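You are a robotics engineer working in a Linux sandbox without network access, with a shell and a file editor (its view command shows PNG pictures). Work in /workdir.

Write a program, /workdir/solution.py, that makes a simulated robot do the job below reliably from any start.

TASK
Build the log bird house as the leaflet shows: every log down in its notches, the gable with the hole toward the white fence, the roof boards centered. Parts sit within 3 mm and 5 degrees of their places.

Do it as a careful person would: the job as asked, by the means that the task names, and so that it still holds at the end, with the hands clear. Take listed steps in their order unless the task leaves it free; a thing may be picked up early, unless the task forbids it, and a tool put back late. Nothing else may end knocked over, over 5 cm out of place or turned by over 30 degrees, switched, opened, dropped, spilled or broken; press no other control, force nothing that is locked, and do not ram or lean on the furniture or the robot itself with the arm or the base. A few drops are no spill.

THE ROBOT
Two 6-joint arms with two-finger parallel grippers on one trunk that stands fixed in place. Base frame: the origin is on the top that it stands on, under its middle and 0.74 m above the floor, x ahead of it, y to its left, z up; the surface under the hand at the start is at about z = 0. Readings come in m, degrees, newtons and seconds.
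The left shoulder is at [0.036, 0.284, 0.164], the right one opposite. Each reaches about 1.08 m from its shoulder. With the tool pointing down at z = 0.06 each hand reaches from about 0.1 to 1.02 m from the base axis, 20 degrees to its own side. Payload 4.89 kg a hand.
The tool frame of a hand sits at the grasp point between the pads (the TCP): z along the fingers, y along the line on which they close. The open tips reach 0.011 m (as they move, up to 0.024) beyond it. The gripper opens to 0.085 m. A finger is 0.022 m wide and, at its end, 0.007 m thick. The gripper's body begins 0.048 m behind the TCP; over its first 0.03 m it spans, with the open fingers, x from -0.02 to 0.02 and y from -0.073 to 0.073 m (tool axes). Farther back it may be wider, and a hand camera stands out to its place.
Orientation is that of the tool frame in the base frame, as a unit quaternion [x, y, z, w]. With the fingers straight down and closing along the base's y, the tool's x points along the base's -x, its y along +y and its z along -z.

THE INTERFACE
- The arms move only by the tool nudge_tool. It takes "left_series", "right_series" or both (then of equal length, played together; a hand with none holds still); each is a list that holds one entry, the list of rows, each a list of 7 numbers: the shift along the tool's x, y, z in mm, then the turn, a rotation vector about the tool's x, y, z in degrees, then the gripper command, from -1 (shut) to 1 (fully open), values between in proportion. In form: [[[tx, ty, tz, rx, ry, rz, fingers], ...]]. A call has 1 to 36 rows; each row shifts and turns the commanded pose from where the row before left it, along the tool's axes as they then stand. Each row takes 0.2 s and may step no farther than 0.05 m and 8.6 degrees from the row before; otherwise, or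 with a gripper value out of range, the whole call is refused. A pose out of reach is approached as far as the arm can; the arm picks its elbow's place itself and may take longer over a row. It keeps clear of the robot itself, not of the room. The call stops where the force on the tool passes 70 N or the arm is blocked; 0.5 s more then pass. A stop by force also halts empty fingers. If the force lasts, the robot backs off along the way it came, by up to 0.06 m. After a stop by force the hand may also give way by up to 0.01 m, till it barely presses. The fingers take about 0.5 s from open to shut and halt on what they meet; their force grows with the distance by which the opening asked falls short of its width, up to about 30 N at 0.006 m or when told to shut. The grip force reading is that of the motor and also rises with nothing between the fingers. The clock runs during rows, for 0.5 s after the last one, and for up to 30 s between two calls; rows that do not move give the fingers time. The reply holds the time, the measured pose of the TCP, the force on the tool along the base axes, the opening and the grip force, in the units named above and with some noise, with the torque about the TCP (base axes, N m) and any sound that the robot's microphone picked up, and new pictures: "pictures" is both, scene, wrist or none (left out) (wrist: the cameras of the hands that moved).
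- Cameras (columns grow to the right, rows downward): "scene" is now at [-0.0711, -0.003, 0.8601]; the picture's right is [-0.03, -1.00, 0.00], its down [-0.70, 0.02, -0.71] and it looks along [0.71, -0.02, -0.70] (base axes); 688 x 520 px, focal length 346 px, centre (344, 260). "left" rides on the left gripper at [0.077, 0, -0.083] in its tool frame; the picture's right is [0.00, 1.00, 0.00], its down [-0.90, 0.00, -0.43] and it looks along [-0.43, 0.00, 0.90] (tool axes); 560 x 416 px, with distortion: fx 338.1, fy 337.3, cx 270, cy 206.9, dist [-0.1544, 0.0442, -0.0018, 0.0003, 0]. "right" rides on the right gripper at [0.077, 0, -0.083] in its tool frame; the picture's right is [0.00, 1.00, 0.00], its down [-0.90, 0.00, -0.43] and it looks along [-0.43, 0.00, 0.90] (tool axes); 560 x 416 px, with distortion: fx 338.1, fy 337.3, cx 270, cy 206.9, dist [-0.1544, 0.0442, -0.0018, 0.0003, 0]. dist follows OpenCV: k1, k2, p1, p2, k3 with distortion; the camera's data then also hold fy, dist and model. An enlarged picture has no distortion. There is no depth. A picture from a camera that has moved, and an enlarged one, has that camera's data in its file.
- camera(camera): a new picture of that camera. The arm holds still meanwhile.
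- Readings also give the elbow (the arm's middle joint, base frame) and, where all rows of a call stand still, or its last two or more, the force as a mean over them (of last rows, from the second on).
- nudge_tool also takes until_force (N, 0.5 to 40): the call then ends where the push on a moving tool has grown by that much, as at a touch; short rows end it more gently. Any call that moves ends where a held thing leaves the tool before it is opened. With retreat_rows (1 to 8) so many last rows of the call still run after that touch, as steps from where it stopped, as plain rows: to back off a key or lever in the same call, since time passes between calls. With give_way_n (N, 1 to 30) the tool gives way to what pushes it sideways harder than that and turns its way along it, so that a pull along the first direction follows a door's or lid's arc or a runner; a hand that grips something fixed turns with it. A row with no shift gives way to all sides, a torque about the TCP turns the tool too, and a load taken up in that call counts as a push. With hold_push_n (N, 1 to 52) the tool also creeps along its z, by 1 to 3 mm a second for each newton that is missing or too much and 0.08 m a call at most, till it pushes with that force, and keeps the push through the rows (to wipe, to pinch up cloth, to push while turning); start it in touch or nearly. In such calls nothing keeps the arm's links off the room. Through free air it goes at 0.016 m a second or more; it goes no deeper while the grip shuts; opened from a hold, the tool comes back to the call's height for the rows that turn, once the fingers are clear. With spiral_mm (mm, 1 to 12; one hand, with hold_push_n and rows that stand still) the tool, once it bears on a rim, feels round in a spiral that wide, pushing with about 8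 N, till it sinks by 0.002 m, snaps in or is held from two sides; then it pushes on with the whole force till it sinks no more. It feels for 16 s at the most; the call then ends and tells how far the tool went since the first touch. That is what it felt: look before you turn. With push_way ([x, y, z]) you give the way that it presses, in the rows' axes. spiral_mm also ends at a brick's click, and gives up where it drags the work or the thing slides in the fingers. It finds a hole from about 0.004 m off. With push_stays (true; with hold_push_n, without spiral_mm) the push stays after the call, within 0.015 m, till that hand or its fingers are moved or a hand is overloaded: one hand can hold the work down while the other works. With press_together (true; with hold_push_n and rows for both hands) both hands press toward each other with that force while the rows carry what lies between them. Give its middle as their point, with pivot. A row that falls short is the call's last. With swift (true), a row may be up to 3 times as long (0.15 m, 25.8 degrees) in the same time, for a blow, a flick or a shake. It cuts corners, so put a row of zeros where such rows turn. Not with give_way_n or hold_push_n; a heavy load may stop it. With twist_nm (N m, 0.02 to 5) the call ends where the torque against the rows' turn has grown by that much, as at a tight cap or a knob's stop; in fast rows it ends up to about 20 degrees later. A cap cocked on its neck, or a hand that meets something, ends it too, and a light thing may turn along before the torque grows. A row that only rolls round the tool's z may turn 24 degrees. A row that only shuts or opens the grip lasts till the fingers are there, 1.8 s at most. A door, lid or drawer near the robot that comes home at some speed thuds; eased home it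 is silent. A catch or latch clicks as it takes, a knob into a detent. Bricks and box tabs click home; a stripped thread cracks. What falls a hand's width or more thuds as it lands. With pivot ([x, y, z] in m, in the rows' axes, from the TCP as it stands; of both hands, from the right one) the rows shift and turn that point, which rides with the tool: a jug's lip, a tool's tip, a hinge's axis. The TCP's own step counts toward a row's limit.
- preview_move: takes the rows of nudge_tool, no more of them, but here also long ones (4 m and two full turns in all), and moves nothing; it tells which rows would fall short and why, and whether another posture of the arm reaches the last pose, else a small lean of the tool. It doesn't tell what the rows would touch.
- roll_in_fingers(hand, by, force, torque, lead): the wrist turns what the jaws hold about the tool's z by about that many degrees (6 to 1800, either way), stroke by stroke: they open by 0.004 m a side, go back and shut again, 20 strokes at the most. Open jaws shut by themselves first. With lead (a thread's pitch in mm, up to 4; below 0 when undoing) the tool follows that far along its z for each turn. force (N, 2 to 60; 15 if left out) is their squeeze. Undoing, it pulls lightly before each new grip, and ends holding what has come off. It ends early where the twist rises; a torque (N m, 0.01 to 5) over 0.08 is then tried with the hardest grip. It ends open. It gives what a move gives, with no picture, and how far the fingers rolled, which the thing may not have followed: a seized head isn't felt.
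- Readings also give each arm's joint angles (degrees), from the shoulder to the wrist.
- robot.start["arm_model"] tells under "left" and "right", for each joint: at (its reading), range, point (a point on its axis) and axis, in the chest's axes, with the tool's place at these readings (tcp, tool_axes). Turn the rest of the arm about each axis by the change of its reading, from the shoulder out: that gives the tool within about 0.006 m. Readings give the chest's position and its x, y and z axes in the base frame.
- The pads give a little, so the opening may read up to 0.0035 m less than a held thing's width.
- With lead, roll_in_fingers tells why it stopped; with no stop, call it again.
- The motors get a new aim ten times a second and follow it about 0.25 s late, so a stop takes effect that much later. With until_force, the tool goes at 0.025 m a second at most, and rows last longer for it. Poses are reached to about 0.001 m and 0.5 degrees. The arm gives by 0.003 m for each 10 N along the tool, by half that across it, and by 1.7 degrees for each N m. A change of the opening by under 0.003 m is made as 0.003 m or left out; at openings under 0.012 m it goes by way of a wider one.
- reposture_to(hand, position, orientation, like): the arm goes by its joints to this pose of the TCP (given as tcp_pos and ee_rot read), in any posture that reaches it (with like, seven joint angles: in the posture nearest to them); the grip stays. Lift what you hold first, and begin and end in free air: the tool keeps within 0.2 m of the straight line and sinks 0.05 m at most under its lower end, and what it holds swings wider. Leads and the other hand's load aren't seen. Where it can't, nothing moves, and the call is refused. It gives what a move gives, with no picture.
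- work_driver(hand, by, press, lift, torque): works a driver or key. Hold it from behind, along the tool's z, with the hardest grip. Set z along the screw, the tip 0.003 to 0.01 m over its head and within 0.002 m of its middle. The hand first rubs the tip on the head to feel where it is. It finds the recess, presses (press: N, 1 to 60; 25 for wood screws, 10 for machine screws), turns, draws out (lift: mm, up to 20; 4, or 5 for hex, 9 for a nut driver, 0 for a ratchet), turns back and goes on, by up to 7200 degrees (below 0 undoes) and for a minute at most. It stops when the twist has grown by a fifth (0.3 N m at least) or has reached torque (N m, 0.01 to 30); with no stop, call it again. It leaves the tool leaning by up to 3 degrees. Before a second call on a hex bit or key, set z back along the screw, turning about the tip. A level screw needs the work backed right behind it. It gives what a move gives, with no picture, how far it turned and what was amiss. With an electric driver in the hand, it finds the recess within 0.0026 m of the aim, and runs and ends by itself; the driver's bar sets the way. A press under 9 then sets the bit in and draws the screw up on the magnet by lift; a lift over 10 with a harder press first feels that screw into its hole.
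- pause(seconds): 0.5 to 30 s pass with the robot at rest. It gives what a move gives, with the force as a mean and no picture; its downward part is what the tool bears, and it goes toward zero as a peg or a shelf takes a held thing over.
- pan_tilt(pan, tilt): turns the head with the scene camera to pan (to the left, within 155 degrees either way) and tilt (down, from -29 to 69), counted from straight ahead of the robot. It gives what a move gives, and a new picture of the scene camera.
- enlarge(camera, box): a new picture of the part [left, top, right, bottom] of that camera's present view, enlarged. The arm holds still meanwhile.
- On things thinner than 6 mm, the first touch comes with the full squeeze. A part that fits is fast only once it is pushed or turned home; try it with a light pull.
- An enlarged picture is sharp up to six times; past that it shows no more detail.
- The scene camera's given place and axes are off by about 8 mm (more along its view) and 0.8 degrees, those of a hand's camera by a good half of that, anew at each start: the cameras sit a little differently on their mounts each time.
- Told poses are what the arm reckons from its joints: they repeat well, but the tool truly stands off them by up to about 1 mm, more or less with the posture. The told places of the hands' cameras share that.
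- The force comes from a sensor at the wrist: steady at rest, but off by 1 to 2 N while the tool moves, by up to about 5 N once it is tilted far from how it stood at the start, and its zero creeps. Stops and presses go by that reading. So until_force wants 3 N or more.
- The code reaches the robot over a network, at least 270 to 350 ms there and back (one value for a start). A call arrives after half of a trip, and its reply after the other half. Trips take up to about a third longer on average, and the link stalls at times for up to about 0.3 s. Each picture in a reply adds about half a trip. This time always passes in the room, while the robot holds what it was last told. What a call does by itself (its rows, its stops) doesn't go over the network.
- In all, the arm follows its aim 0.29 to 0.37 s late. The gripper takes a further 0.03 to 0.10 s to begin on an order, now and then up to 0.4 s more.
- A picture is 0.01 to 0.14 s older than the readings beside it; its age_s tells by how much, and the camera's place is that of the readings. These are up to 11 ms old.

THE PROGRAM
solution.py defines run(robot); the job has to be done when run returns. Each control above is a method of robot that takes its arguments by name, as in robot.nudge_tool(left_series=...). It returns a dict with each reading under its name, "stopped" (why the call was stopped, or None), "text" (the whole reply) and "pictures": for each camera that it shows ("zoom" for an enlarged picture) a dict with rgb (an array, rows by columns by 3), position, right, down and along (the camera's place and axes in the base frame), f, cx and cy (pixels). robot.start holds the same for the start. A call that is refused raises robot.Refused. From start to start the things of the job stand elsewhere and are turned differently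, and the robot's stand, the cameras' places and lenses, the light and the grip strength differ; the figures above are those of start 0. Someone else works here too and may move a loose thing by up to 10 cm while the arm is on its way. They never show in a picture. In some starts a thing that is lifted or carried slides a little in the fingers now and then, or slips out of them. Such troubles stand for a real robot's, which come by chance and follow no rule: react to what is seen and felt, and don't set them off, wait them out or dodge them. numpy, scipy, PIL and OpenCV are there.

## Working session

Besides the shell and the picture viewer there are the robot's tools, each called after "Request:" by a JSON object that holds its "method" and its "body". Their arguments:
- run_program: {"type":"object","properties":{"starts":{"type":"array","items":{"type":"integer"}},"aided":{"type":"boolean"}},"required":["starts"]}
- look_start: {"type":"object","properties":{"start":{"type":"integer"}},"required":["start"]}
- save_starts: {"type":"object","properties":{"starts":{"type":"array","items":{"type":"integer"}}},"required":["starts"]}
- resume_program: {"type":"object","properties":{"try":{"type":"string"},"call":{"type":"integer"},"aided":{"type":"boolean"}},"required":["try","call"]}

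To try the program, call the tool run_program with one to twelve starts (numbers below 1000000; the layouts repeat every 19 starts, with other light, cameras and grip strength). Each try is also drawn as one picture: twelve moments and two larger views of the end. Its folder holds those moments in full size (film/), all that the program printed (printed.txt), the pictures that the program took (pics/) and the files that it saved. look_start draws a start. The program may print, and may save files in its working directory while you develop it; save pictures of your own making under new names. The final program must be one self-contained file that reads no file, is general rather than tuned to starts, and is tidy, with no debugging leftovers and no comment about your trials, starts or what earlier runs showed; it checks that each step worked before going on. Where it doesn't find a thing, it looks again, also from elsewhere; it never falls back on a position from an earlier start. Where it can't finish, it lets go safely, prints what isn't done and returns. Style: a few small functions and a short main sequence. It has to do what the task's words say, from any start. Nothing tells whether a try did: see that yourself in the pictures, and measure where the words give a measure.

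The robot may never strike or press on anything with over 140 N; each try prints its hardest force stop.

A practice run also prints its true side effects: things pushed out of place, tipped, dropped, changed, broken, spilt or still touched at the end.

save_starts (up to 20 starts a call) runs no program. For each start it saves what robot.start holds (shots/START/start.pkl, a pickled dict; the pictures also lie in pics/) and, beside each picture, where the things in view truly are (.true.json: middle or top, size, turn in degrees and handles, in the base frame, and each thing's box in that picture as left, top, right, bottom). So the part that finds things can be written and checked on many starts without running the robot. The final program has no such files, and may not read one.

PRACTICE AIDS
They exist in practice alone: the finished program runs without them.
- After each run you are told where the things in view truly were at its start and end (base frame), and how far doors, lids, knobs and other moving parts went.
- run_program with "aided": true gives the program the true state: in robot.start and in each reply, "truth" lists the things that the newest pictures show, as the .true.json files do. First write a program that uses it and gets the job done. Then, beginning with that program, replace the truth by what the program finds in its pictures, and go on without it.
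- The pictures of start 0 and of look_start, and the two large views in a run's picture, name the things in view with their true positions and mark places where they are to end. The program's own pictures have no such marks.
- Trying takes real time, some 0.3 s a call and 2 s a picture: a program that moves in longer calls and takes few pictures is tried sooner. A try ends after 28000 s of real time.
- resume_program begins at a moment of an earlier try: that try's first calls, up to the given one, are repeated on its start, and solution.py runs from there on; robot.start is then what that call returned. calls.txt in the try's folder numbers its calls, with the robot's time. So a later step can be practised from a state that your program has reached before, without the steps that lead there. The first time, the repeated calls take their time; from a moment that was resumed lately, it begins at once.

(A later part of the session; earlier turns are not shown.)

```bash
cd /workdir && cat src/f_find.py src/g_bench.py
```

```text
# ---------------------------------------------------------------- finding things on the table

CELL = 3 * MM
CELLS = np.stack(np.meshgrid(np.arange(0.38, 1.12, CELL), np.arange(-0.85, 0.85, CELL), [0], indexing='ij'), -1)[:, :, 0]


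def tints(rgb):
    """How surely colours are those of bare wood and of green paint, from -1 to 1."""
    r, g, b = np.moveaxis(np.log(rgb + 8), -1, 0)
    return {'wood': ((r - b - 0.02) / 0.12).clip(-1, 1), 'green': ((g - (r + b) / 2 - 0.15) / 0.08).clip(-1, 1)}


def table_maps(views, known, height):
    """The tints at a height above the table, seen from above; zero where no view shows it."""
    points = CELLS + UP * height
    known = [(shape.crate, pose) for shape, pose in known]
    maps, count = {'wood': 0, 'green': 0}, 1e-6
    for view in views:
        seen = view.shows(points, known)
        count = count + seen
        for name, tint in tints(view.colours(view.project(points))).items():
            maps[name] = maps[name] + tint * seen
    return {name: (total / count).astype(np.float32) for name, total in maps.items()}


def rectangles(tint, length, width):
    """Poses on the table where a rectangle of that size stands out from a map, the clearest first."""
    reach = int(np.hypot(length, width) / 2 / CELL) + 4
    around = np.stack(np.meshgrid(*[np.arange(-reach, reach + 1) * CELL] * 2, [0], indexing='ij'), -1)[:, :, 0]
    yaws, scores = np.arange(-90, 90, 4), []
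    for yaw in yaws:
        x, y, _ = np.moveaxis(abs(apply(turn('z', -yaw), around)), -1, 0)
        inside = (x < length / 2) & (y < width / 2 - 2 * MM)
        flanks = (x < length / 2) & (abs(y - width / 2 - 6 * MM) < 3.5 * MM)
        scores.append(cv2.filter2D(tint, -1, 0.6 * inside / inside.sum() - 0.4 * flanks / flanks.sum()))
    best, yaw = np.max(scores, 0), yaws[np.argmax(scores, 0)]
    while best.max() > 0.4:
        cell = np.unravel_index(best.argmax(), best.shape)
        pose = shift(*CELLS[cell]) @ turn('z', yaw[cell])
        yield pose
        x, y, _ = np.moveaxis(abs(apply(inv(pose), CELLS)), -1, 0)
        best[(x < 0.6 * length) & (y < 0.7 * width)] = 0


def views_showing(views, pose, count, others=()):
    """The few views that show the most of what lies around a pose, from nearest."""
    points = apply(pose, block((-70, 0, 70), (-10, 10), (25,)))
    worth = [view.shows(points, others).sum() / np.linalg.norm(view.pose[:3, 3] - pose[:3, 3]) for view in views]
    return [views[i] for i in np.argsort(worth)[::-1][:count] if worth[i] > 0]


def find_floor(views):
    """The floor's frame, as well as cameras that aren't set yet tell it."""
    for middle in itertools.islice(rectangles(table_maps(views, [], 20 * MM)['wood'], 0.235, 0.18), 3):
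        near = views_showing(views, middle, 3)
        frames = [middle @ turn('z', yaw) @ shift(-17.5 * MM) for yaw in (0, 180)]
        fits = max(([Fit([view], FLOOR, frame, (20, 20, 8, 1, 1, 4)) for view in near] for frame in frames),
                   key=lambda fits: sum(fit.support for fit in fits))
        best = max(fits, key=lambda fit: fit.support)
        if best.match > 0.5:
            return level(best.pose)
    return None


def find_stand(views, x, yaw):
    """The fit of a leaflet stand that stands about x ahead."""
    guesses = [shift(x, y) @ turn('z', yaw + off) for y in np.arange(-0.24, 0.25, 0.06) for off in (-8, 0, 8)]
    fits = [Fit([view], STAND, guess, (35, 35, 4, 0.5, 0.5, 5)) for guess in guesses for view in views]
    best = sorted(fits, key=lambda fit: -fit.support)[:4]
    return max((Fit(views, STAND, level(fit.pose), (12, 12, 2, 0.3, 0.3, 2)) for fit in best), key=lambda fit: fit.support)


def find_rail(views):
    fits = [Fit(views, RAIL_TOP, shift(0, y), (0.1, 30, 5, 0.5, 0.3, 0.5)) for y in np.arange(-0.8, -0.5, 0.05)]
    return max(fits, key=lambda fit: fit.support)


def stands_out(fit, tint):
    """Whether a fitted outline has the tint within it, and less of it around."""
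    inside, outside = (np.concatenate([tints(o.view.colours(o.pixels[None] + o.normals * step))[tint][0] for o in fit.outlines
                                       if len(o.points)]).mean() for step in (-4, 4))
    return inside > 0.4 and inside - outside > 0.4


def fit_part(views, kind, guess, spread, others):
    """The fit of a part. A round one may be rolled, which the fit's pose leaves out."""
    fits = []
    for roll in kind.rolls:
        fits.append(Fit(views, [(kind.shape, turn('x', roll))], guess, spread, others))
        if fits[-1].match > 0.75:
            break
    return max(fits, key=lambda fit: fit.support)


def identify(views, spot, tint, known):
    """The part that explains a bar at a spot best, and its fit."""
    near, fits = views_showing(views, spot, 3, known), []
    for kind in (kind for kind in KINDS if kind.tint == tint):
        for rest in kind.rests:
            guess, spread = spot @ shift(0, -11 * MM * rest[1, 2]) @ rest, np.abs(rest[:3, :3].T) @ [(22, 0.5), (7, 0.5), (2, 4)]
            fits.append((fit_part(near, kind, guess, spread.T.ravel(), known), kind))
    fit, kind = max(fits, key=lambda option: option[0].support)
    return Part(kind, kind.lying(fit.pose), fit.match), fit


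def find_parts(views, known):
    """What looks like parts on the table in the views, apart from the known bodies; the clearest first."""
    found, maps = [], table_maps(views, known, 12 * MM)
    for tint, width in (('wood', 0.022), ('green', 0.038)):
        for spot in itertools.islice(rectangles(maps[tint], 0.16, width), 30):
            part, fit = identify(views, spot, tint, known)
            if fit.match > 0.45 and stands_out(fit, tint) and not part.runs_into(known):
                found.append((fit.support, part))
    return [part for _, part in sorted(found, key=lambda pair: -pair[0])]


def find_again(views, part, others):
    """A part's pose as the views have it, or as it was noted if they don't show that place; None if it is gone."""
    spread = (8, 4, 2, 2, 1.5, 2) if part.perched else (22, 6, 0.5, 0.2, 0.1, 3)
    fit = fit_part(views, part.kind, part.pose, spread, others)
    if len(views) == 1: print('    match %.2f' % fit.match, untwist(inv(part.pose) @ fit.pose) / STEP_UNITS); note('take', views[0], [fit])  #D
    if not fit.outlines:
        return part.pose
    return fit.pose if fit.match > 0.42 and (part.perched or stands_out(fit, part.kind.tint)) else None


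def ring_contrast(view, gable):
    """How clearly a view shows the rim of a hole on a gable's face."""
    face = np.sign(apply(inv(gable), view.pose[:3, 3])[1])
    around = np.linspace(0, 2 * np.pi, 24, endpoint=False)
    rings = np.array([[(r * np.cos(a), 10 * face, 27.6 + r * np.sin(a)) for a in around] for r in (9, 15)]) * MM
    inner, outer = np.log(view.colours(view.project(apply(gable, rings))) + 15)
    return np.median(np.linalg.norm(inner - outer, axis=1))


# ---------------------------------------------------------------- finding a part that has fallen onto other things

def resting_poses(kind, spot, known):
    """Batches of the poses in which a part can come to rest around a spot, on the table or on the known bodies."""
    step, reach, margin = 4 * MM, 40, 25
    offsets, count = np.arange(-reach - margin, reach + margin) * step, 2 * reach
    cells = np.stack(np.meshgrid(spot[0] + offsets, spot[1] + offsets, [0], indexing='ij'), -1)[:, :, 0]
    heights = 1000 * np.max([shape.cover(apply(inv(pose), cells), apply(inv(pose), 1000 * UP)) for shape, pose in known], 0)
    points = kind.shape.edges[:, 0]
    centred = shift(*-points.mean(0))
    points = points[np.unique((points / (8 * MM)).round(), axis=0, return_index=True)[1]]
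    pitches, rolls = range(-55, 56, 5), [0] if kind.is_round else range(-48, 49, 12)
    for rest in (shift(*-rest[:3, 3]) @ rest @ centred for rest in kind.rests):
        underside = points[apply(rest, points)[:, 2] < 0]
        tilts = np.array([turn('y', pitch) @ turn('x', roll) @ rest for pitch in pitches for roll in rolls])
        for turns in (turn('z', yaw) @ tilts for yaw in range(0, 180, 4)):
            lifts = np.zeros((len(turns), count, count), np.float32)
            for lift, under in zip(lifts, apply_each(turns, underside)):
                for (i, j), z in zip((under[:, :2] / step + margin + 0.5).astype(int).tolist(), under[:, 2].tolist()):
                    np.maximum(lift, heights[i:i + count, j:j + count] - z, out=lift)
            lowest = minimum_filter(lifts.reshape(len(pitches), len(rolls), -1), (3, 3, 1)).reshape(lifts.shape)
            k, i, j = np.nonzero(lifts == lowest)
            poses = turns[k]
            poses[:, :3, 3] += cells[i + margin, j + margin] + np.outer(lifts[k, i, j], UP)
            yield rest, poses


def edge_cells(view, points, ends):
    """The direction (one of eight), row and column of short edges in a picture."""
    across, down = np.moveaxis(view.project(ends) - view.project(points), -1, 0)
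    return (np.arctan2(down, across) * 8 / np.pi).round().astype(int) % 8, *view.cells(points)


def new_edges(view, known):
    """For each of eight directions, how clearly a picture shows edges that aren't those of the known bodies."""
    down, across = np.gradient(view.rgb @ TONES, axis=(0, 1))
    contrast = np.array([np.linalg.norm(down * np.cos(a) - across * np.sin(a), axis=-1) for a in np.arange(8) * np.pi / 8])
    contrast = (contrast - np.roll(contrast, 4, 0)).clip(0) / (cv2.blur(view.rgb.mean(-1), (7, 7)) + 25)
    edges, old = edges_of(known), np.zeros(contrast.shape, bool)
    edges = edges[view.shows(edges[:, 0], known)]
    old[edge_cells(view, edges[:, 0], edges[:, 0] + edges[:, 1] * MM)] = True
    contrast[maximum_filter(old, (3, 5, 5), mode='wrap')] = 0
    return maximum_filter(contrast / (contrast + 2 * FAINT), (1, 5, 5))


def stray_guesses(views, kind, spot, known):
    """The resting poses that lay a part's upper edges on the most new edges, the best first."""
    maps, tinted, scored = [new_edges(view, known) for view in views], [tints(view.rgb)[kind.tint] for view in views], []
    for rest, poses in resting_poses(kind, spot, known):
        tint = np.mean([picture[view.cells(apply_each(poses, kind.spine[::2]))] for view, picture in zip(views, tinted)], (0, 2))
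        poses, upward = poses[tint > 0.5], kind.shape.edges[:, 2:] @ rest[2, :3]
        rim = kind.shape.edges[(upward.max(1) > 0.1) & (upward.min(1) < 0.1)][::5]
        points, ends = apply_each(poses, rim[:, 0]), apply_each(poses, rim[:, 0] + rim[:, 1] * MM)
        scored.append((sum(edges[edge_cells(view, points, ends)].mean(1) for view, edges in zip(views, maps)), poses))
    scores, poses = (np.concatenate(column) for column in zip(*scored))
    while scores.max(initial=0) > 0:
        best = poses[scores.argmax()]
        print('      guess %.2f' % (scores.max() / len(views)), untwist(best) / STEP_UNITS)  #D
        yield best
        scores[(np.linalg.norm(poses[:, :3, 3] - best[:3, 3], axis=1) < 0.012) & (abs(poses[:, :3, 0] @ best[:3, 0]) > 0.99)] = 0


def find_stray(views, kind, spot, known):
    """The best fit of a part that lies anyhow around a spot; None if nothing there has its colour."""
    guesses = itertools.islice(stray_guesses(views, kind, spot, known), 12)
    fits = [fit_part(views, kind, guess, (10, 5, 5, 8, 4, 4), known) for guess in guesses]
    print('      fits', [(round(max(fit.support, -999)), round(float(fit.match), 2)) for fit in fits])  #D
    middle = kind.spine * (1, 0, 0) + kind.corners.mean(0)
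    possible = [fit for fit in fits if sum(shape.holds(apply(inv(pose) @ fit.pose, middle)).sum() for shape, pose in known) < 2]
    return max(possible, key=lambda fit: fit.support, default=None)


# ---------------------------------------------------------------- the bench: what stands where, and looking at it

LANES, PARKED = ((0.125, 0), (0.54, 180)), (0.125, 0.22)
LEAFLET_LANE = [(Shape([block((345, 540), (-450, 450), (0, 50))]), shift())]
SWEEPS = [np.array([(x, y * side, 0) for side in (1, -1) for x, y in spots]) for spots in (
    ((0.68, 0.14), (0.92, 0.12), (0.88, 0.42), (0.62, 0.42)), ((0.6, 0.05), (0.8, 0.27), (0.97, 0.25), (0.75, 0.55), (0.5, 0.5)))]
UNSEEN = [(Shape([block((350, 1200), (-700, 700), (0, 70))]), shift())]
AIMS = np.array([pointing(0, 0, 0, *angles) for angles in itertools.product(range(-180, 180, 30), range(-45, 46, 15), range(-45, 46, 15))])


class Bench:
    """The arms, and the things around them as they were last seen."""

    def __init__(self, robot):
        self.left, self.right = self.arms = [Arm(robot, side) for side in SIDES]
        self.floor, self.clearings = None, 0
        self.stands, self.homes, self.rail, self.loose, self.built = [], [], [], [], []

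    def house(self, but=()):
        """The bodies of the floor and of what is built on it, in the floor's frame."""
        return FLOOR + [(place.kind.shape, place.pose) for place in self.built if place not in but]

    def bodies(self, but=(), stands=None):
        bodies = [body for stand in (self.stands if stands is None else stands) for body in moved(stand, STAND)]
        bodies += [] if self.floor is None else moved(self.floor, self.house(but))
        return bodies + [part.body for part in self.loose if part not in but]

    def open_places(self):
        return [place for step in STEPS for place in step if place not in self.built]

    def missing(self):
        return [kind for kind in KINDS if sum(part.kind is kind for part in self.loose) < sum(place.kind is kind for place in self.open_places())]

    def boxes(self, arm, but=(), extra=(), stands=None):
        """All that an arm has to keep clear of: as it is now or, for a plan with these stands, with the other arm at rest."""
        other = self.other(arm)
        return boxes_of(TABLE + self.rail + self.bodies(but, stands) + list(extra)) + other.boxes(other.pose if stands is None else other.rest)

    def other(self, arm):
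        return self.right if arm is self.left else self.left

    def travel(self, arm, goal, extra=()):
        if max(gap(arm.pose, goal) / np.array([MM, 0.3])) > 1:
            stops = arm.route(goal, self.boxes(arm, extra=extra))
            why = arm.follow(*stops) if stops else 'no free way'
            if why or gap(arm.measured, goal)[0] > 0.015:
                raise Trouble(f'the {arm.side} arm did not get through ({why})')

    def take_turn(self, arm):
        """Gets the other arm out of the way."""
        other = self.other(arm)
        self.travel(other, other.rest)

    def clear_hands(self):
        for arm in self.arms:
            self.travel(arm, arm.rest)

    def view_of(self, arm, point, distance, wish=None, toward=None, aside=0):
        """A list with a view of a point from about that far, if there is room: the tool turned as wished, or the sight toward."""
        self.take_turn(arm)
        sight = (LENS @ turn('x', 10) @ turn('y', aside))[:3, 2]
        stretches = np.repeat([1, 1.2, 1.45, 1.8], len(AIMS))
        poses = np.tile(AIMS, (4, 1, 1))
        rays = poses[:, :3, :3] @ sight
        poses[:, :3, 3] = point - rays * (distance * stretches)[:, None] - poses[:, :3, :3] @ LENS[:3, 3]
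        turns = Rotation.from_matrix(poses[:, :3, :3] @ (arm.pose if wish is None else wish)[:3, :3].T).magnitude()
        costs = (turns / ((150 if wish is None else 30) * DEG)) ** 2 + (np.log(stretches) / 0.2) ** 2
        if wish is None:
            costs += (np.arccos((rays @ unit(toward)).clip(-1, 1)) / (15 * DEG)) ** 2
        boxes = self.boxes(arm, extra=UNSEEN)
        for batch in np.array_split(np.argsort(costs), 12):
            for pose in poses[batch[arm.room(poses[batch], boxes) > 0.015][:4]]:
                if arm.route(pose, boxes):
                    self.travel(arm, pose, UNSEEN)
                    arm.asked = 0
                    view = arm.look()
                    view.screens += [(arm.part.kind.shape.crate, arm.pose @ arm.hold)] if arm.part else []
                    return [view]
        return []

    def view_from_above(self, spot, distance):
        return self.view_of(self.nearer(spot), spot, distance, toward=-UP)

    def views_around(self, spot):
        ways = np.array([(-0.2, -0.35, -1), (0.4, 0, -1), (-0.2, 0.35, -1)])
        return [view for way in ways for view in self.view_of(self.nearer(spot - 0.3 * way), spot, 0.33, toward=way)]

    def high_views(self, x, y, z, yaw, tilt):
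        """A view by each hand from a pose that is above anything on the table."""
        views = []
        for arm in self.arms:
            s, arm.asked = SIDES[arm.side], 0
            arm.follow(shift(z=max(0, z - arm.pose[2, 3])) @ arm.pose, pointing(x, y * s, z, yaw * s, tilt))
            views.append(arm.look())
            arm.follow(arm.rest)
        return views

    def find_stands(self):
        if self.stands:
            self.clear_hands()
        views = self.high_views(0.36, 0.23, 0.45, -90, -5)
        fits = [Fit(views, STAND, stand, (12, 12, 2, 0.3, 0.3, 3)) for stand in self.stands]
        print('stands', [(xyyaw(f.pose), round(f.match, 2)) for f in fits])  #D
        if not fits or min(fit.match for fit in fits) < 0.45:
            fits = [find_stand(views, x, yaw) for x, yaw in ((self.stands[0][0, 3] if fits else 0.075, 0), (0.555, 180))]
            print('stands anew', [(xyyaw(f.pose), round(f.match, 2)) for f in fits])  #D
        self.stands = [level(fit.pose) for fit in fits]

    def find_floor(self):
        views = []
        for pose in ((0.68, 0.12, 0.38, 0, 5), (0.73, 0.2, 0.36, -90, 10), (0.6, 0.26, 0.42, 0, 0)):
            views += self.high_views(*pose)
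            self.floor = find_floor(views)
            if self.floor is not None:
                return
        raise Trouble('the floor of the bird house is not found')

    def set_cameras(self):
        """Works out from views of the floor how each camera sits on its hand, and how the arms' reckonings differ."""
        wishes = ((0, 0, 0.42, 22), (60, 30, 0.33, -12), (120, 0, 0.27, 0), (0, -15, 0.42, -22), (-60, 30, 0.33, 12), (-120, 0, 0.27, 0))
        places = []
        for arm in self.arms:
            middle = apply(self.floor, np.array([0.0175, 0, 0.02]))
            views = [view for yaw, tilt, far, aside in wishes for view in self.view_of(arm, middle, far, pointing(0, 0, 0, yaw, tilt), aside=aside)]
            arm.mount, self.floor = calibrate(views, self.floor)
            places.append(self.floor[:3, 3].copy())
            print(arm.side, 'mount', untwist(arm.mount) / np.repeat([MM, DEG], 3), xyyaw(self.floor))  #D
        if np.linalg.norm(places[0] - places[1]) > 6 * MM:
            raise Trouble('the two hands see the floor in different places')
        self.floor[:3, 3] = np.mean(places, 0)
        for arm, place in zip(self.arms, places):
            arm.offset = arm.offset + self.floor[:3, 3] - place

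    def find_house(self):
        """Looks where the house stands now, as someone may have moved it. Returns the views."""
        views, fits = self.views_around(apply(self.floor, UP * 0.05)), []
        for x, y in itertools.product((0, -0.035, 0.035, -0.07, 0.07, -0.105, 0.105), repeat=2):
            fits.append(Fit(views, self.house(), level(self.floor) @ shift(x, y), (20, 20, 0.7, 0.15, 0.15, 5)))
            if fits[-1].match > 0.6:
                break
        fit = max(fits, key=lambda fit: fit.support)
        print('house again', len(views), len(fits), '%.2f' % fit.match, xyyaw(fit.pose))  #D
        if fit.match < 0.4:
            raise Trouble('the house is not found')
        self.floor = level(fit.pose)
        return views

    def sits(self, views, place):
        """Whether the views show a place's part in it."""
        near, far = (Fit(views, [(place.kind.shape, shift())], self.floor @ place.pose, spread, self.bodies([place]))
                     for spread in ((1.2, 1.2, 0.4, 0.3, 0.2, 0.7), (8, 8, 8, 3, 6, 3)))
        fit = far if far.support > near.support + 8 * len(views) else near
        print('    seated %.2f' % fit.match, untwist(inv(self.floor @ place.pose) @ fit.pose) / STEP_UNITS, '%.0f %.0f' % (near.support, far.support))  #D
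        note('seated', views[0], [fit])  #D
        return fit.match > 0.4 and place.holds(inv(self.floor) @ fit.pose)

    def review(self, views):
        """Checks that the parts that were put on last sit in their places."""
        topmost = list(itertools.takewhile(lambda place: place.kind is self.built[-1].kind, self.built[::-1]))
        shifted = [place for place in topmost if not self.sits(views, place)]
        self.built = [place for place in self.built if place not in shifted]
        if shifted:
            raise Trouble(f'the {shifted[0].name} does not sit in its place')

    def nearer(self, point):
        return self.left if point[1] > 0 else self.right

    def find_loose(self, views, sure):
        """Notes the parts that lie on the table in the views; new ones have to match surely. Returns where some seem to cross."""
        if not self.rail:
            rail = find_rail(views)
            self.rail = moved(shift(0, rail.pose[1, 3]), RAIL) if rail.match > 0.4 else []
            print('rail', xyyaw(rail.pose), rail.match)  #D
        known, first = self.bodies(self.loose) + self.rail, len(views)

        def shown(part):
            return any(view.shows(part.spine + UP * 0.02, known).all() for view in views)

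        def stays(old):
            return not shown(old) or find_again(views_showing(views, old.pose, 3, known), old, self.bodies([old])) is not None

        found = find_parts(views, known)
        for part in found:
            if not shown(part) and not any(map(part.might_be, self.loose)):
                views = views + self.view_from_above(part.pose[:3, 3], 0.35)
        found = find_parts(views, known) if len(views) > first else found
        parts, heaps = list(filter(stays, self.loose)), []
        for part in filter(shown, found):
            twin = next(filter(part.matches, self.loose), None)
            others = [other for other in parts if other not in self.loose or not (other is twin or part.might_be(other))]
            if part.runs_into([other.body for other in others]):
                heaps += [] if any(map(part.might_be, parts)) or part.match < 0.55 else [part.pose[:3, 3]]
            elif twin or part.match > sure:
                parts = others + [part]
                if twin:
                    part.ring, part.penalty, part.tried = twin.ring, twin.penalty, twin.tried
        print('loose', len(views), ' | '.join('%s %s %.2f%s' % (p.kind.name[0], xyyaw(p.pose).round(), p.match, 'p' * p.perched + '=' * (p in self.loose) + '*' * (not any(map(p.matches, self.loose)))) for p in parts if shown(p)), 'gone', [xyyaw(p.pose).round() for p in self.loose if not any(map(p.matches, parts))], 'heaps', heaps)  #D
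        self.loose = parts
        return heaps

    def note_stray(self, kind, fit):
        """Notes a part that has fallen right into its place, onto other things or onto the table."""
        filled = [place for place in self.open_places() if place.kind is kind and place.holds(inv(self.floor) @ fit.pose)]
        flat, perched = Part(kind, kind.lying(fit.pose), fit.match), Part(kind, fit.pose, fit.match, perched=True)
        self.built += filled
        self.loose += [] if filled else [flat if abs(flat.spine - perched.spine).max() < 5 * MM else perched]

    def search(self, spot):
        """Notes what lies around a spot. Returns where parts seem to cross."""
        views = self.views_around(spot * (1, 1, 0) + UP * 0.03)
        heaps = self.find_loose(views, 0.7)
        for kind in self.missing():
            keep('stray', views, kind, spot, self)  #D
            fit = find_stray(views, kind, spot, self.bodies() + self.rail)
            print('stray', kind.name, spot, len(views), *([] if fit is None else ['%.2f' % fit.match, untwist(fit.pose) / STEP_UNITS]))  #D
            [note('stray', view, [fit]) for view in views if fit]  #D
            if fit and fit.match > 0.55:
                self.note_stray(kind, fit)
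        return heaps

    def ring_of(self, gable):
        """How clearly a gable's face shows the rim of a hole."""
        middle = apply(gable.pose, np.array([0, 0, 0.03]))
        for arm in (self.nearer(middle), self.other(self.nearer(middle))):
            across = gable.pose[:3, 1] * np.sign(gable.pose[:3, 1] @ (middle - arm.rest[:3, 3]))
            for view in self.view_of(arm, middle, 0.22, toward=across - 0.9 * UP):
                fit = Fit([view], [(GABLE, shift())], gable.pose, (6, 6, 1, 1, 0.5, 3), self.bodies([gable]))
                print('gable', xyyaw(fit.pose), fit.match, 'ring', ring_contrast(view, fit.pose))  #D
                if fit.match > 0.5:
                    return ring_contrast(view, fit.pose)
        raise Trouble('the face of a gable cannot be seen')

    def find_holes(self):
        gables = [part for part in self.loose if part.kind is GABLE_END]
        wanted = [place.hole for place in self.open_places() if place.kind is GABLE_END]
        for gable in gables if len(wanted) > 1 else ():
            gable.ring = gable.ring or self.ring_of(gable)
        for gable in gables if wanted else ():
            gable.hole = wanted[0] if len(wanted) == 1 else gable.ring > max([other.ring for other in gables if other is not gable] or [0.25])

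    def take_stock(self, spots):
        """Searches the spots for loose parts and, while some are missing, the whole table: from above, then closely."""
        heaps = [heap for spot in spots for heap in self.search(spot)]
        for sweep in SWEEPS:
            if self.missing():
                heaps += self.find_loose([view for spot in sweep for view in self.view_from_above(spot, 0.45)], 0.45)
        for spot in [*heaps[:3], self.floor[:3, 3], *SWEEPS[0]]:
            if self.missing():
                self.search(spot)
        self.find_holes()

    def lane(self, index, start, goal):
        """The poses through which a stand is carried: set straight, then sideways."""
        x, yaw = LANES[index]
        stops = [start, *(shift(x, end[1, 3]) @ turn('z', yaw) for end in (start, goal)), goal]
        return [pose for a, b in zip(stops, stops[1:]) for pose in between(a, b, 0.014)]

    def parkings(self):
        """Poses for the stands: as they stand, and as far to either side as there is room."""
        around = boxes_of(self.rail + self.bodies(stands=[]))

        def farthest(index, way):
            (x, yaw), stand = LANES[index], self.stands[index]
            goals = (shift(x, y) @ turn('z', yaw) for y in np.linspace(way * PARKED[index], 0, 9))
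            return next((goal for goal in goals if shape_clearance(
                STAND[1][0], np.array(self.lane(index, stand, goal)), around).min() > 5 * MM), stand)

        return [self.stands] + [[farthest(0, way), farthest(1, way)] for way in (1, -1)]

    def carry_stand(self, index, goal):
        """Lifts a stand by the top edge of its card and sets it down at the goal."""
        start, options = self.stands[index], []
        for arm, yaw in itertools.product(self.arms, (90, -90)):
            grasp, rooms = STAND[0][1] @ shift(1.5 * MM, 0, 0.3) @ turn('z', yaw) @ DOWN, []
            for stand in self.lane(index, start, goal)[::4] + [goal]:
                stands = [stand if i == index else other for i, other in enumerate(self.stands)]
                tools = np.array([stand @ grasp, stand @ grasp @ shift(z=-0.05)])
                rooms.append(arm_clearance(arm.side, tools, self.boxes(arm, stands=stands)).min())
            options.append((min(rooms), arm, grasp))
        print('stand options', np.array([o[0] for o in options]) * 1000)  #D
        room, arm, grasp = max((option for option in options if not option[1].part), key=lambda option: option[0])
        if room < 0:
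            raise Trouble('a stand is out of reach')
        self.take_turn(arm)
        arm.asked = 0.04
        self.travel(arm, start @ grasp @ shift(z=-0.05))
        if not arm.follow(start @ grasp, pace=0.3, until_force=6):
            arm.grip(0)
            lift, lane = shift(z=0.012), self.lane(index, start, goal)
            if MM < arm.width < 6 * MM and not arm.play([lift @ stand @ grasp for stand in [start, start, *lane, goal]]):
                arm.follow(goal @ grasp, pace=0.15)
                self.stands[index] = goal
        arm.grip(0.04)
        arm.follow(arm.pose @ shift(z=-0.05), pace=0.5)

    def park(self, goals):
        """Moves the stands; the far one makes way first, and the near one comes home first."""
        for _ in range(4):
            wrong = [i for i, goal in enumerate(goals) if max(gap(self.stands[i], goal) / np.array([0.015, 4])) > 1]
            if not wrong:
                return
            for index in wrong if goals is self.homes else wrong[::-1]:
                self.carry_stand(index, goals[index])
                if self.stands[index] is not goals[index]:
                    break
            self.find_stands()
        raise Trouble('the stands do not go where they should')
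```

```bash
cd /workdir && cat src/h_choose.py src/i_work.py src/j_main.py
```

```text
# ---------------------------------------------------------------- choosing what to do next

TAKE_SPARE, TAKE_RISE = 10, 0.065
PUT_SPARE, PUT_RISE = 5, 0.028
MEET_SPARE, MEET_RISE = 14, 0.045
PARKING, DETOUR = 5, 14
PRESSES = np.array([pointing(0, 0, 0, yaw, tilt) @ shift(11 * MM, 0, -fingertip(0)) for yaw in range(-180, 180, 15) for tilt in (10, 20, 30, 40, 50)])


def put_costs(bench, arm, place, grasps, stands):
    """How cramped each grasp is at a place, for each of the part's turns."""
    costs = np.full((len(place.kind.turns), len(grasps)), np.inf)
    frames, upright = bench.floor @ place.release @ place.kind.turns, grasps.way[:, 2] > 0.98
    boxes = bench.boxes(arm, [part for part in bench.loose if part.perched], stands=stands)
    costs[:, upright] = cramp(arm.side, frames[:, None], grasps[upright], boxes, PUT_SPARE, PUT_RISE)
    return costs


def prospects(bench, arm, place, stands):
    """The cost of each grasp for a place: to put the part in with it, or to take a detour to a better grasp."""
    grasps = place.kind.grasps
    return np.minimum(put_costs(bench, arm, place, grasps, stands).min(0) + grasps.cost, DETOUR + 0.3 * grasps.cost)


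def choose_grasp(bench, offers):
    """The cost and the best among offers of (costs of the grasps, the stands' parking, arm, part).

    The best is given as the parking, the arm, the part, its frame in the fingers, and the grasp.
    """
    bound, choice = np.inf, None
    for costs, stands, arm, part in sorted(offers, key=lambda offer: offer[0].min()):
        kind, count = part.kind, len(costs)
        angles = (0, -8, 8, -15, 15) if kind.is_round else (0,)
        leans = np.array([flip @ turn('x', angle) for angle in angles for flip in kind.turns])
        frames, boxes = part.pose @ leans, bench.boxes(arm, [part], stands=stands)
        costs = costs + np.repeat(np.abs(angles) / 2, len(kind.turns))[:, None]
        tools = frames[:, None] @ kind.grasps.tool
        for missed in part.tried:
            costs += 8 * (np.linalg.norm((tools - missed)[..., :3, 2:] * (0.08, 1), axis=(2, 3)) < 0.018)
        costs[tools[..., 2, 2] > -0.45] = np.inf
        bound, best = cheapest(costs.ravel(), lambda i: cramp(
            arm.side, frames[i // count], kind.grasps[i % count], boxes, TAKE_SPARE, TAKE_RISE), bound)
        if best is not None:
            choice = stands, arm, part, leans[best // count], kind.grasps[best % count]
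    return bound, choice


def choose_part(bench, places, hemmed):
    """The easiest start on one of the places. Parts that lie on other things or will be hemmed in go first."""
    offers = []
    for arm, stands in itertools.product(bench.arms, bench.parkings()):
        later = {place: prospects(bench, arm, place, stands) + PARKING * (stands is not bench.stands) for place in places}
        for part in bench.loose:
            fitting = [later[place] for place in places if part.fits(place)]
            if fitting and len(part.tried) < 3 + 2 * part.perched:
                haste = 40 if part.perched else 3 * min(hemmed.get(part, 0), 10)
                offers.append((np.min(fitting, 0) + part.penalty - haste, stands, arm, part))
    cost, choice = choose_grasp(bench, offers)
    print('  cost %.1f' % (cost - choice[2].penalty + 3 * min(hemmed.get(choice[2], 0), 10)) if choice else '  none', 'park' * bool(choice and choice[0] is not bench.stands))  #D
    return choice


def choose_drag(bench, part, gain=-np.inf):
    """The parking, the arm, the tool's pose on an end of a part, and a shift that gains reach and room for it; or None."""
    def badness(point, room):
        return max(np.hypot(*(abs(point) - (0.06, 0.42, 0))[:2]) + point[0], 1.55) - 4 * min(room, 0.025)

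    shape, options = part.kind.shape, []
    along, around = shape.edges[:, 0, 0], apply(part.pose, shape.edges[:, 0])
    others = boxes_of(bench.rail + bench.bodies([part], bench.stands + bench.homes) + LEAFLET_LANE)
    for end, heading, length in itertools.product((1, -1), range(-90, 91, 15), (0.04, 0.08, 0.12, 0.16, 0.2)):
        point = around[abs(along - 0.8 * end * along.max()) < 6 * MM].mean(0)
        point[2] = around[np.linalg.norm((around - point)[:, :2], axis=1) < 0.032, 2].max()
        way = (level(part.pose) @ turn('z', heading))[:3, 0] * end * length
        rooms = shape_clearance(shape, np.array([shift(*way * share) @ part.pose for share in np.linspace(0, 1, 11)]), others)
        free = rooms.min() > min(3 * MM, rooms[0] - MM) and rooms[-1] > 3 * MM and way[0] < max(5 * MM, 0.92 - part.pose[0, 3])
        if free and badness(point, rooms[0]) - badness(point + way, rooms[-1]) > gain:
            options.append((badness(point + way, rooms[-1]) + 0.2 * length, point, shift(*way)))
    for _, point, move in sorted(options, key=lambda option: option[0]):
        touches = shift(*point) @ PRESSES
        for stands, arm in itertools.product(bench.parkings(), bench.arms):
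            boxes = bench.boxes(arm, [part], stands=stands)
            room = np.min([np.minimum(arm_clearance(arm.side, poses, boxes), shape_clearance(fingers(0), poses, boxes))
                           for rise in (0, TAKE_RISE) for share in (0, 0.5, 1) for poses in [shift(*move[:3, 3] * share + UP * rise) @ touches]], 0)
            if room.max() > 4 * MM:
                return stands, arm, touches[room.argmax()], move
    return None


def any_grasp(bench, part, parking=PARKING):
    """The cost and the choice of the easiest way to take a part at all."""
    return choose_grasp(bench, [(part.kind.grasps.cost + parking * (stands is not bench.stands), stands, arm, part)
                                for arm, stands in itertools.product(bench.arms, bench.parkings())])


def hemmed_in(bench):
    """For the parts next to the floor, how hard they will be to take once the house stands."""
    later = copy.copy(bench)
    later.built, later.loose = bench.built + bench.open_places(), []
    near = [part for part in bench.loose if clearance(part.spine[None], boxes_of(moved(bench.floor, FLOOR)), 1) < 0.1]
    return {part: any_grasp(later, part, 0)[0] for part in near if not part.perched}


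def held_grasp(arm):
    """The grasp that an arm has on its part, as a list of one."""
    tool = inv(arm.hold)
    return np.rec.array([(tool, unit(-tool[:3, 2] * (0, 1, 1)), round(arm.width / MM), 0)], GRASP)


def choose_place(bench, arm, places):
    """The place, the farther one if there is a choice, and the turn with which an arm can put its part in; or None."""
    shoulder = np.array([0.06, 0.42 * SIDES[arm.side]])
    for place in sorted(filter(arm.part.fits, places), key=lambda place: -np.linalg.norm((bench.floor @ place.pose)[:2, 3] - shoulder)):
        costs = put_costs(bench, arm, place, held_grasp(arm), bench.stands)[:, 0]
        if np.isfinite(costs.min()):
            return place, place.kind.turns[costs.argmin()]
    return None


def meetings(left, right):
    """Frames for a part that the hands meet at, low ones first; left and right are the tools' poses on the part."""
    wrists = [apply(tool, -WRIST * UP) for tool in (left, right)]
    y = unit(wrists[0] - wrists[1])
    x = unit(np.cross(y, -left[:3, 2] - right[:3, 2]))
    middle = shift(*(left[:3, 3] + right[:3, 3]) / 2)
    middle[:3, :3] = np.column_stack([x, y, np.cross(x, y)])
    return [shift(x, 0, z) @ turn('y', tilt) @ inv(middle) for z in (0.12, 0.2, 0.3) for x in (0.62, 0.7) for tilt in (0, -25, 25)]


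def choose_meeting(bench, giver, places):
    """The frame at which the other hand takes a part over, the part's turn in that hand, and its grasp."""
    taker, kind, held = bench.other(giver), giver.part.kind, inv(giver.hold)
    later = np.min([prospects(bench, taker, place, bench.stands) for place in places if giver.part.fits(place)], 0)
    around = boxes_of(TABLE + bench.rail + bench.bodies())
    hand = hand_boxes(held, giver.width + MEET_SPARE * MM) + [capsule_box(*apply(held, np.outer((-0.125, -0.28), UP)), 0.04)]
    for index in np.argsort(np.tile(later, len(kind.turns)), kind='stable'):
        flip, grasp = kind.turns[index // len(later)], kind.grasps[index % len(later)]
        tools = np.array([flip @ grasp.tool @ shift(z=-back) for back in (0, MEET_RISE)])
        if grasp.way[2] < 0.98 or min(shape_clearance(shape, tools, hand).min() - need
                                      for shape, need in ((fingers(grasp.width + MEET_SPARE), 7 * MM), (PALM, 12 * MM))) < 0:
            continue
        for frame in meetings(*(held, tools[0])[::SIDES[giver.side]]):
            giving = frame @ np.array([held, held @ shift(z=-MEET_RISE)])
            if giver.room(giving, around).min() > 0.01 and taker.room(frame @ tools, around).min() > 0.01 and \
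                    arm_clearance(taker.side, frame @ tools, arm_boxes(giver.side, giving[0], giver.width)).min() > 0:
                print('  meeting cost %.1f' % later[index % len(later)])  #D
                return frame, flip, grasp
    raise Trouble(f'the hands find no way to pass the {kind.name}')


def choose_spot(bench, arm):
    """A frame on the bare table at which an arm can set its part down; best one from which it can go straight to its place."""
    kind, grasp = arm.part.kind, held_grasp(arm)
    rest = kind.rest(45 * round(np.arctan2(*grasp.way[0, 1:]) / (45 * DEG)))
    grid = itertools.product(np.arange(0.62, 0.92, 0.03), np.arange(-0.56, 0.45, 0.04), range(0, 360, 30))
    frames = np.array([shift(x, y) @ turn('z', yaw) @ rest for x, y, yaw in grid])
    costs = np.linalg.norm(frames[:, :2, 3] - arm.pose[:2, 3], axis=1) / 0.2 + frames[:, 0, 3] / 0.1
    things = boxes_of(bench.rail + bench.bodies(stands=bench.stands + bench.homes) + LEAFLET_LANE)
    things += [(back, half, 0.04) for back, half, _ in boxes_of(moved(bench.floor, FLOOR))]
    room = shape_clearance(kind.shape, frames, things)
    costs += np.where(room > 0.008, 20 * (1 - room / 0.025).clip(0), np.inf)
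    place = next(filter(arm.part.fits, bench.open_places()))
    options = [(prospects(bench, taker, place, stands) + PARKING * (stands is not bench.stands), taker, stands)
               for taker, stands in itertools.product(bench.arms, bench.parkings())]
    later, taker, stands = min(options, key=lambda option: option[0].min())
    now, then = bench.boxes(arm, stands=bench.stands), bench.boxes(taker, stands=stands)

    def further(batch):
        again = cramp(taker.side, frames[batch, None] @ kind.turns, kind.grasps[[later.argmin()]], then, TAKE_SPARE, TAKE_RISE)
        return cramp(arm.side, shift(z=5 * MM) @ frames[batch], grasp, now, TAKE_SPARE, TAKE_RISE) + again.min(1).clip(None, DETOUR)

    best = cheapest(costs, further)[1]
    if best is None:
        raise Trouble(f'there is no free spot for the {kind.name}')
    return frames[best]


# ---------------------------------------------------------------- taking, passing and placing

ROLLED_WIDTHS = {0: 0.02, 45: 0.0224, 90: 0.0216, 135: 0.0224}
FEELING = [shift(x * MM, y * MM) for x, y in ((0, 0), (0, 0), (1.3, 0), (-1.3, 0), (0, 0.9), (0, -0.9))]


def close_on(arm, grasp, tool):
    """Moves the open fingers in and shuts them. Where they don't get the part, they go back."""
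    start, opening = arm.pose, arm.asked
    blocked = arm.follow(tool, pace=0.3, until_force=6)
    if not blocked:
        arm.grip(0)
    print('    width %.1f' % (arm.width / MM), blocked)  #D
    if blocked or abs(arm.width - grasp.width * MM) > 3.5 * MM:
        arm.grip(opening)
        arm.follow(start, pace=0.5)
        raise Trouble(f'the {arm.side} hand missed its part')


def likely_holds(arm, pinch, fresh):
    """Guesses at the held part's pose about the pinch, each with its spread and a handicap.

    The part may have slid down or pivoted, and seldom along itself; in a fresh hold it may also be rolled, or held far along.
    """
    kind, expected = arm.part.kind, inv(pinch) @ arm.pose @ arm.hold
    slides = np.arange((-7 if fresh else 3) * MM, max(4 * MM, -apply(expected, kind.corners)[:, 2].min()), 5 * MM)
    rolls = [roll for roll, width in ROLLED_WIDTHS.items() if abs(arm.width - width) < 1.3 * MM and fresh and kind.is_round]
    lengthwise = [(along, 9, abs(along) / 8) for along in range(-72, 73, 18)] if fresh else [(0, 0.6, 0), (0, 9, 18)]
    for (along, play, handicap), roll in itertools.product(lengthwise, rolls or [0]):
        pose = expected @ shift(along * MM) @ turn('x', roll)
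        yield pose, (play, 1.5, 0.5, 0.1, 0.15, 1), handicap
        for slide, pivot in itertools.product(slides, (0.15, 14)):
            yield shift(z=slide) @ pose, (play, 1.5, 2.5, 0.1, pivot, 1), handicap + 6 + pivot / 4


def see_hold(arm, fresh=False):
    """Measures how the part sits in the fingers, and returns the view."""
    view = arm.look()
    if not arm.part:
        raise Trouble(f'the part slipped out of the {arm.side} hand')
    kind = arm.part.kind
    tilt = np.arcsin(arm.hold[2, 0] * np.sign(arm.hold[0, 0])) / DEG
    pinch, options = arm.pose @ shift(z=fingertip(arm.width)) @ turn('y', -tilt), []
    for pose, spread, handicap in likely_holds(arm, pinch, fresh):
        fit = Fit([view], [(kind.shape, pose)], pinch, spread)
        options.append((fit.support - handicap, fit, inv(arm.pose) @ fit.pose @ pose))
    _, fit, hold = max(options, key=lambda option: option[0])
    print('    held %.2f w %.1f' % (fit.match, arm.width / MM), untwist(inv(arm.hold) @ hold) / STEP_UNITS, np.sort([o[0] for o in options])[::-1][:4].round())  #D
    note('held', view, [fit])  #D
    if fit.match < (0.45 if fresh else 0.3):
        raise Trouble(f'the {kind.name} is not seen in the fingers as it should be')
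    arm.hold = hold
    return view


def approach(bench, arm, part, tool):
    """Brings the tool to a pose that is given in a part's frame, and measures how the part lies if it shows from there."""
    part.penalty += 2
    bench.take_turn(arm)
    bench.travel(arm, part.pose @ tool)
    part.pose = find_again([arm.look()], part, bench.bodies([part]))
    if part.pose is None:
        bench.loose.remove(part)
        raise Trouble(f'the {part.kind.name} is not where it was')
    arm.follow(part.pose @ tool)


def take(bench, arm, part, lean, grasp):
    """Grips a part and lifts it."""
    print('  take', arm.side, part.kind.name, xyyaw(part.pose), descr(part.kind, grasp), 'lean %d' % np.degrees(np.arcsin(lean[2, 1])))  #D
    above = lean @ shift(*grasp.way * TAKE_RISE) @ grasp.tool
    arm.asked = (grasp.width + TAKE_SPARE) * MM
    approach(bench, arm, part, above)
    part.tried.append(part.pose @ lean @ grasp.tool)
    close_on(arm, grasp, part.tried[-1])
    bench.loose.remove(part)
    arm.part, arm.hold = part, inv(grasp.tool)
    arm.follow(shift(z=TAKE_RISE) @ arm.pose if part.perched else part.pose @ above, pace=0.5)
    see_hold(arm, fresh=True)


def drag(bench, part, stands, arm, touch, move):
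    """Presses the fingertips on a part that can't be gripped where it lies, and draws it nearer."""
    print('  drag', arm.side, part.kind.name, xyyaw(part.pose), move[:3, 3] / MM, touch[:3, 2])  #D
    bench.park(stands)
    bench.clear_hands()
    rise, arm.asked = shift(z=TAKE_RISE), 0
    touch = inv(part.pose) @ touch
    approach(bench, arm, part, inv(part.pose) @ rise @ part.pose @ touch)
    blocked = arm.follow(shift(z=6 * MM) @ part.pose @ touch, pace=0.3, until_force=6)
    if not blocked and arm.follow(shift(z=-7 * MM) @ part.pose @ touch, pace=0.05, until_force=3):
        pressing = shift(z=-1.2 * MM) @ arm.pose
        print('    touch', (inv(part.pose @ touch) @ arm.pose)[:3, 3] / MM, arm.force)  #D
        arm.follow(pressing, move @ pressing, pace=0.3)
        print('    dragged', arm.force)  #D
    arm.follow(rise @ arm.pose, pace=0.5)
    bench.take_stock([part.pose[:3, 3] + move[:3, 3] / 2])


def hand_over(bench, giver, places):
    """Passes a part that is held on its side to the other hand, which takes it upright."""
    taker, kind = bench.other(giver), giver.part.kind
    frame, flip, grasp = choose_meeting(bench, giver, places)
    print('  hand over', giver.side, frame[:3, 3], descr(kind, grasp))  #D
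    back = shift(z=-MEET_RISE)
    bench.take_turn(giver)
    bench.travel(giver, frame @ inv(giver.hold))
    see_hold(giver)
    tool = giver.pose @ giver.hold @ flip @ grasp.tool
    taker.asked = (grasp.width + MEET_SPARE) * MM
    bench.travel(taker, tool @ back)
    close_on(taker, grasp, tool)
    giver.grip(giver.width + MEET_SPARE * MM)
    taker.part, taker.hold, giver.part = giver.part, inv(grasp.tool), None
    giver.follow(giver.pose @ back, pace=0.5)
    bench.take_turn(taker)
    see_hold(taker, fresh=True)
    return taker


def see_house(bench, view, others):
    """Measures where the house stands, as this view has it."""
    fit = Fit([view], bench.house(), level(bench.floor), (5, 5, 0.7, 0.15, 0.15, 2), others)
    print('    house %.2f' % fit.match, xyyaw(fit.pose), (untwist(inv(level(fit.pose)) @ fit.pose) / STEP_UNITS)[2:5])  #D
    note('house', view, [fit])  #D
    if fit.match < 0.35:
        raise Trouble('the house is not seen where it should be')
    bench.floor = fit.pose


def put(bench, arm, place, flip):
    """Lowers the held part into its place, by sight and then by touch, and lets go of it."""
    def tools(*heights):
        return [bench.floor @ place.above(height * MM) @ aside @ flip @ inv(arm.hold) for height in heights]

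    print('  put', arm.side, place.name, (place.pose[:3, 3] / MM).round())  #D
    aside = shift()
    bench.take_turn(arm)
    bench.travel(arm, *tools(PUT_RISE / MM))
    for aside in FEELING:
        for _ in range(4):
            see_house(bench, see_hold(arm), [(place.kind.shape, arm.pose @ arm.hold)])
            if max(gap(arm.pose, *tools(16)) / np.array([2 * MM, 1])) < 1:
                break
            arm.follow(*tools(16), pace=0.15)
        jammed = arm.play(tools(16, 16, *np.linspace(14.5, 2.5, 9)), until_force=4)
        print('    down', jammed, 'short %.1f' % (untwist(inv(bench.floor @ place.release) @ arm.measured @ arm.hold)[2] / MM), arm.force)  #D
        if not jammed:
            break
        arm.follow(*tools(16), pace=0.15)
    else:
        raise Trouble(f'the {place.name} does not go down')
    arm.play(tools(1.2, 0))
    print('    home short %.1f' % (untwist(inv(bench.floor @ place.release) @ arm.measured @ arm.hold)[2] / MM), arm.force)  #D
    arm.grip(arm.width + PUT_SPARE * MM)
    arm.part = None
    arm.follow(bench.floor @ place.release @ shift(z=PUT_RISE) @ flip @ inv(arm.hold), pace=0.3)
    view = arm.look()
    see_house(bench, view, [(place.kind.shape, bench.floor @ place.pose)])
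    bench.built.append(place)
    if not bench.sits([view], place):
        bench.review(bench.find_house())


def lay_down(arm, tool):
    """Lowers the held part toward a pose of the tool till it touches, and lets go of it."""
    arm.follow(tool, pace=0.3, until_force=5)
    arm.grip(arm.width + TAKE_SPARE * MM)
    arm.part = None
    arm.follow(shift(z=TAKE_RISE) @ arm.pose, pace=0.5)


def set_down(bench, arm):
    """Lays the held part on a free spot of the table, and returns that spot."""
    frame = choose_spot(bench, arm)
    print('  set down', xyyaw(frame))  #D
    bench.take_turn(arm)
    bench.travel(arm, shift(z=TAKE_RISE) @ frame @ inv(arm.hold))
    lay_down(arm, frame @ inv(arm.hold))
    return frame[:3, 3]


def clear_way(bench, hemmed, places):
    """Moves a part that the house would hem in before its turn comes. Tells whether it did."""
    for part in (part for part, cost in hemmed.items() if cost > 6 and bench.clearings < 8):
        print('  near', part.kind.name, xyyaw(part.pose), round(hemmed[part], 1))  #D
        choice = any_grasp(bench, part)[1]
        pull = None if choice else choose_drag(bench, part, 0.015)
        if pull:
            bench.clearings += 1
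            drag(bench, part, *pull)
            return True
        if choice and not part.kind.is_round and part.kind is not places[0].kind:
            bench.clearings += 1
            bench.park(choice[0])
            take(bench, *choice[1:])
            bench.take_stock([set_down(bench, choice[1])])
            return True
    return False


def draw_out(bench, places):
    """Drags a part for one of the places, as none can be gripped."""
    parts = sorted((part for part in bench.loose if any(map(part.fits, places))), key=lambda part: part.penalty)
    for part in parts:
        pull = choose_drag(bench, part)
        if pull:
            return drag(bench, part, *pull)
    raise Trouble(f'no {places[0].kind.name} ' + ('can be reached' if parts else 'is found'))


def fill(bench):
    """Brings a part to its place in the leaflet's next step, or to where it is easier to take. Tells whether there was one."""
    places = next(filter(None, ([place for place in step if place not in bench.built] for step in STEPS)), None)
    if not places:
        bench.review(bench.find_house())
        return False
    print(places[0].name, 'call', ROBOT._n)  #D
    dump(bench, 'state%d.pkl' % ROBOT._n)  #D
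    hemmed = hemmed_in(bench)
    if clear_way(bench, hemmed, places):
        return True
    choice = choose_part(bench, places, hemmed)
    if choice is None:
        draw_out(bench, places)
        return True
    stands, arm, *choice = choice
    bench.park(stands)
    take(bench, arm, *choice)
    if held_grasp(arm).way[0, 2] < 0.98:
        arm = hand_over(bench, arm, places)
    choice = choose_place(bench, arm, places)
    if choice:
        put(bench, arm, *choice)
    else:
        bench.take_stock([set_down(bench, arm)])
    return True


# ---------------------------------------------------------------- the job

def survey(bench):
    bench.find_stands()
    bench.find_floor()
    bench.set_cameras()
    bench.find_stands()
    bench.homes = list(bench.stands)
    bench.take_stock([])
    dump(bench)  #D


def empty_hands(bench):
    """Sets down what the hands still hold, and returns the spots."""
    return [set_down(bench, arm) for arm in bench.arms if arm.part]


def recover(bench):
    """Looks the house and the table over after a mishap."""
    spots = [arm.pose[:3, 3] for arm in bench.arms if gap(arm.pose, arm.rest)[0] > 0.02 and not arm.part]
    views = bench.find_house()
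    bench.take_stock(spots + empty_hands(bench))
    bench.review(views)


def persist(bench, job, remedy):
    """Repeats a job while it has something left to do and the house keeps growing; a mishap calls for the remedy."""
    upset, tries = False, collections.Counter()
    while tries[len(bench.built)] < 12:
        tries[len(bench.built)] += 1
        try:
            if upset:
                remedy(bench)
            upset = False
            if not job(bench):
                return
        except Trouble as trouble:
            print(f'Looking again: {trouble}.')
            upset = True
    raise Trouble('too many tries have failed')


def build(bench):
    persist(bench, survey, Bench.clear_hands)
    persist(bench, fill, recover)


def let_go(bench):
    for arm in bench.arms:
        if arm.part:
            lay_down(arm, shift(z=-arm.pose[2, 3]) @ arm.pose)


def put_stands_back(bench):
    bench.park(bench.homes)


def run(robot):
    bench = Bench(robot)
    for stage in (build, empty_hands, let_go, put_stands_back, Bench.clear_hands):
        try:
            stage(bench)
        except (Trouble, robot.Refused) as trouble:
            print(f'Stopped: {trouble}.')
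    missing = [place.name for place in bench.open_places()]
    print('Not done: ' + ', '.join(missing) + '.' if missing else 'The bird house is built.')
```

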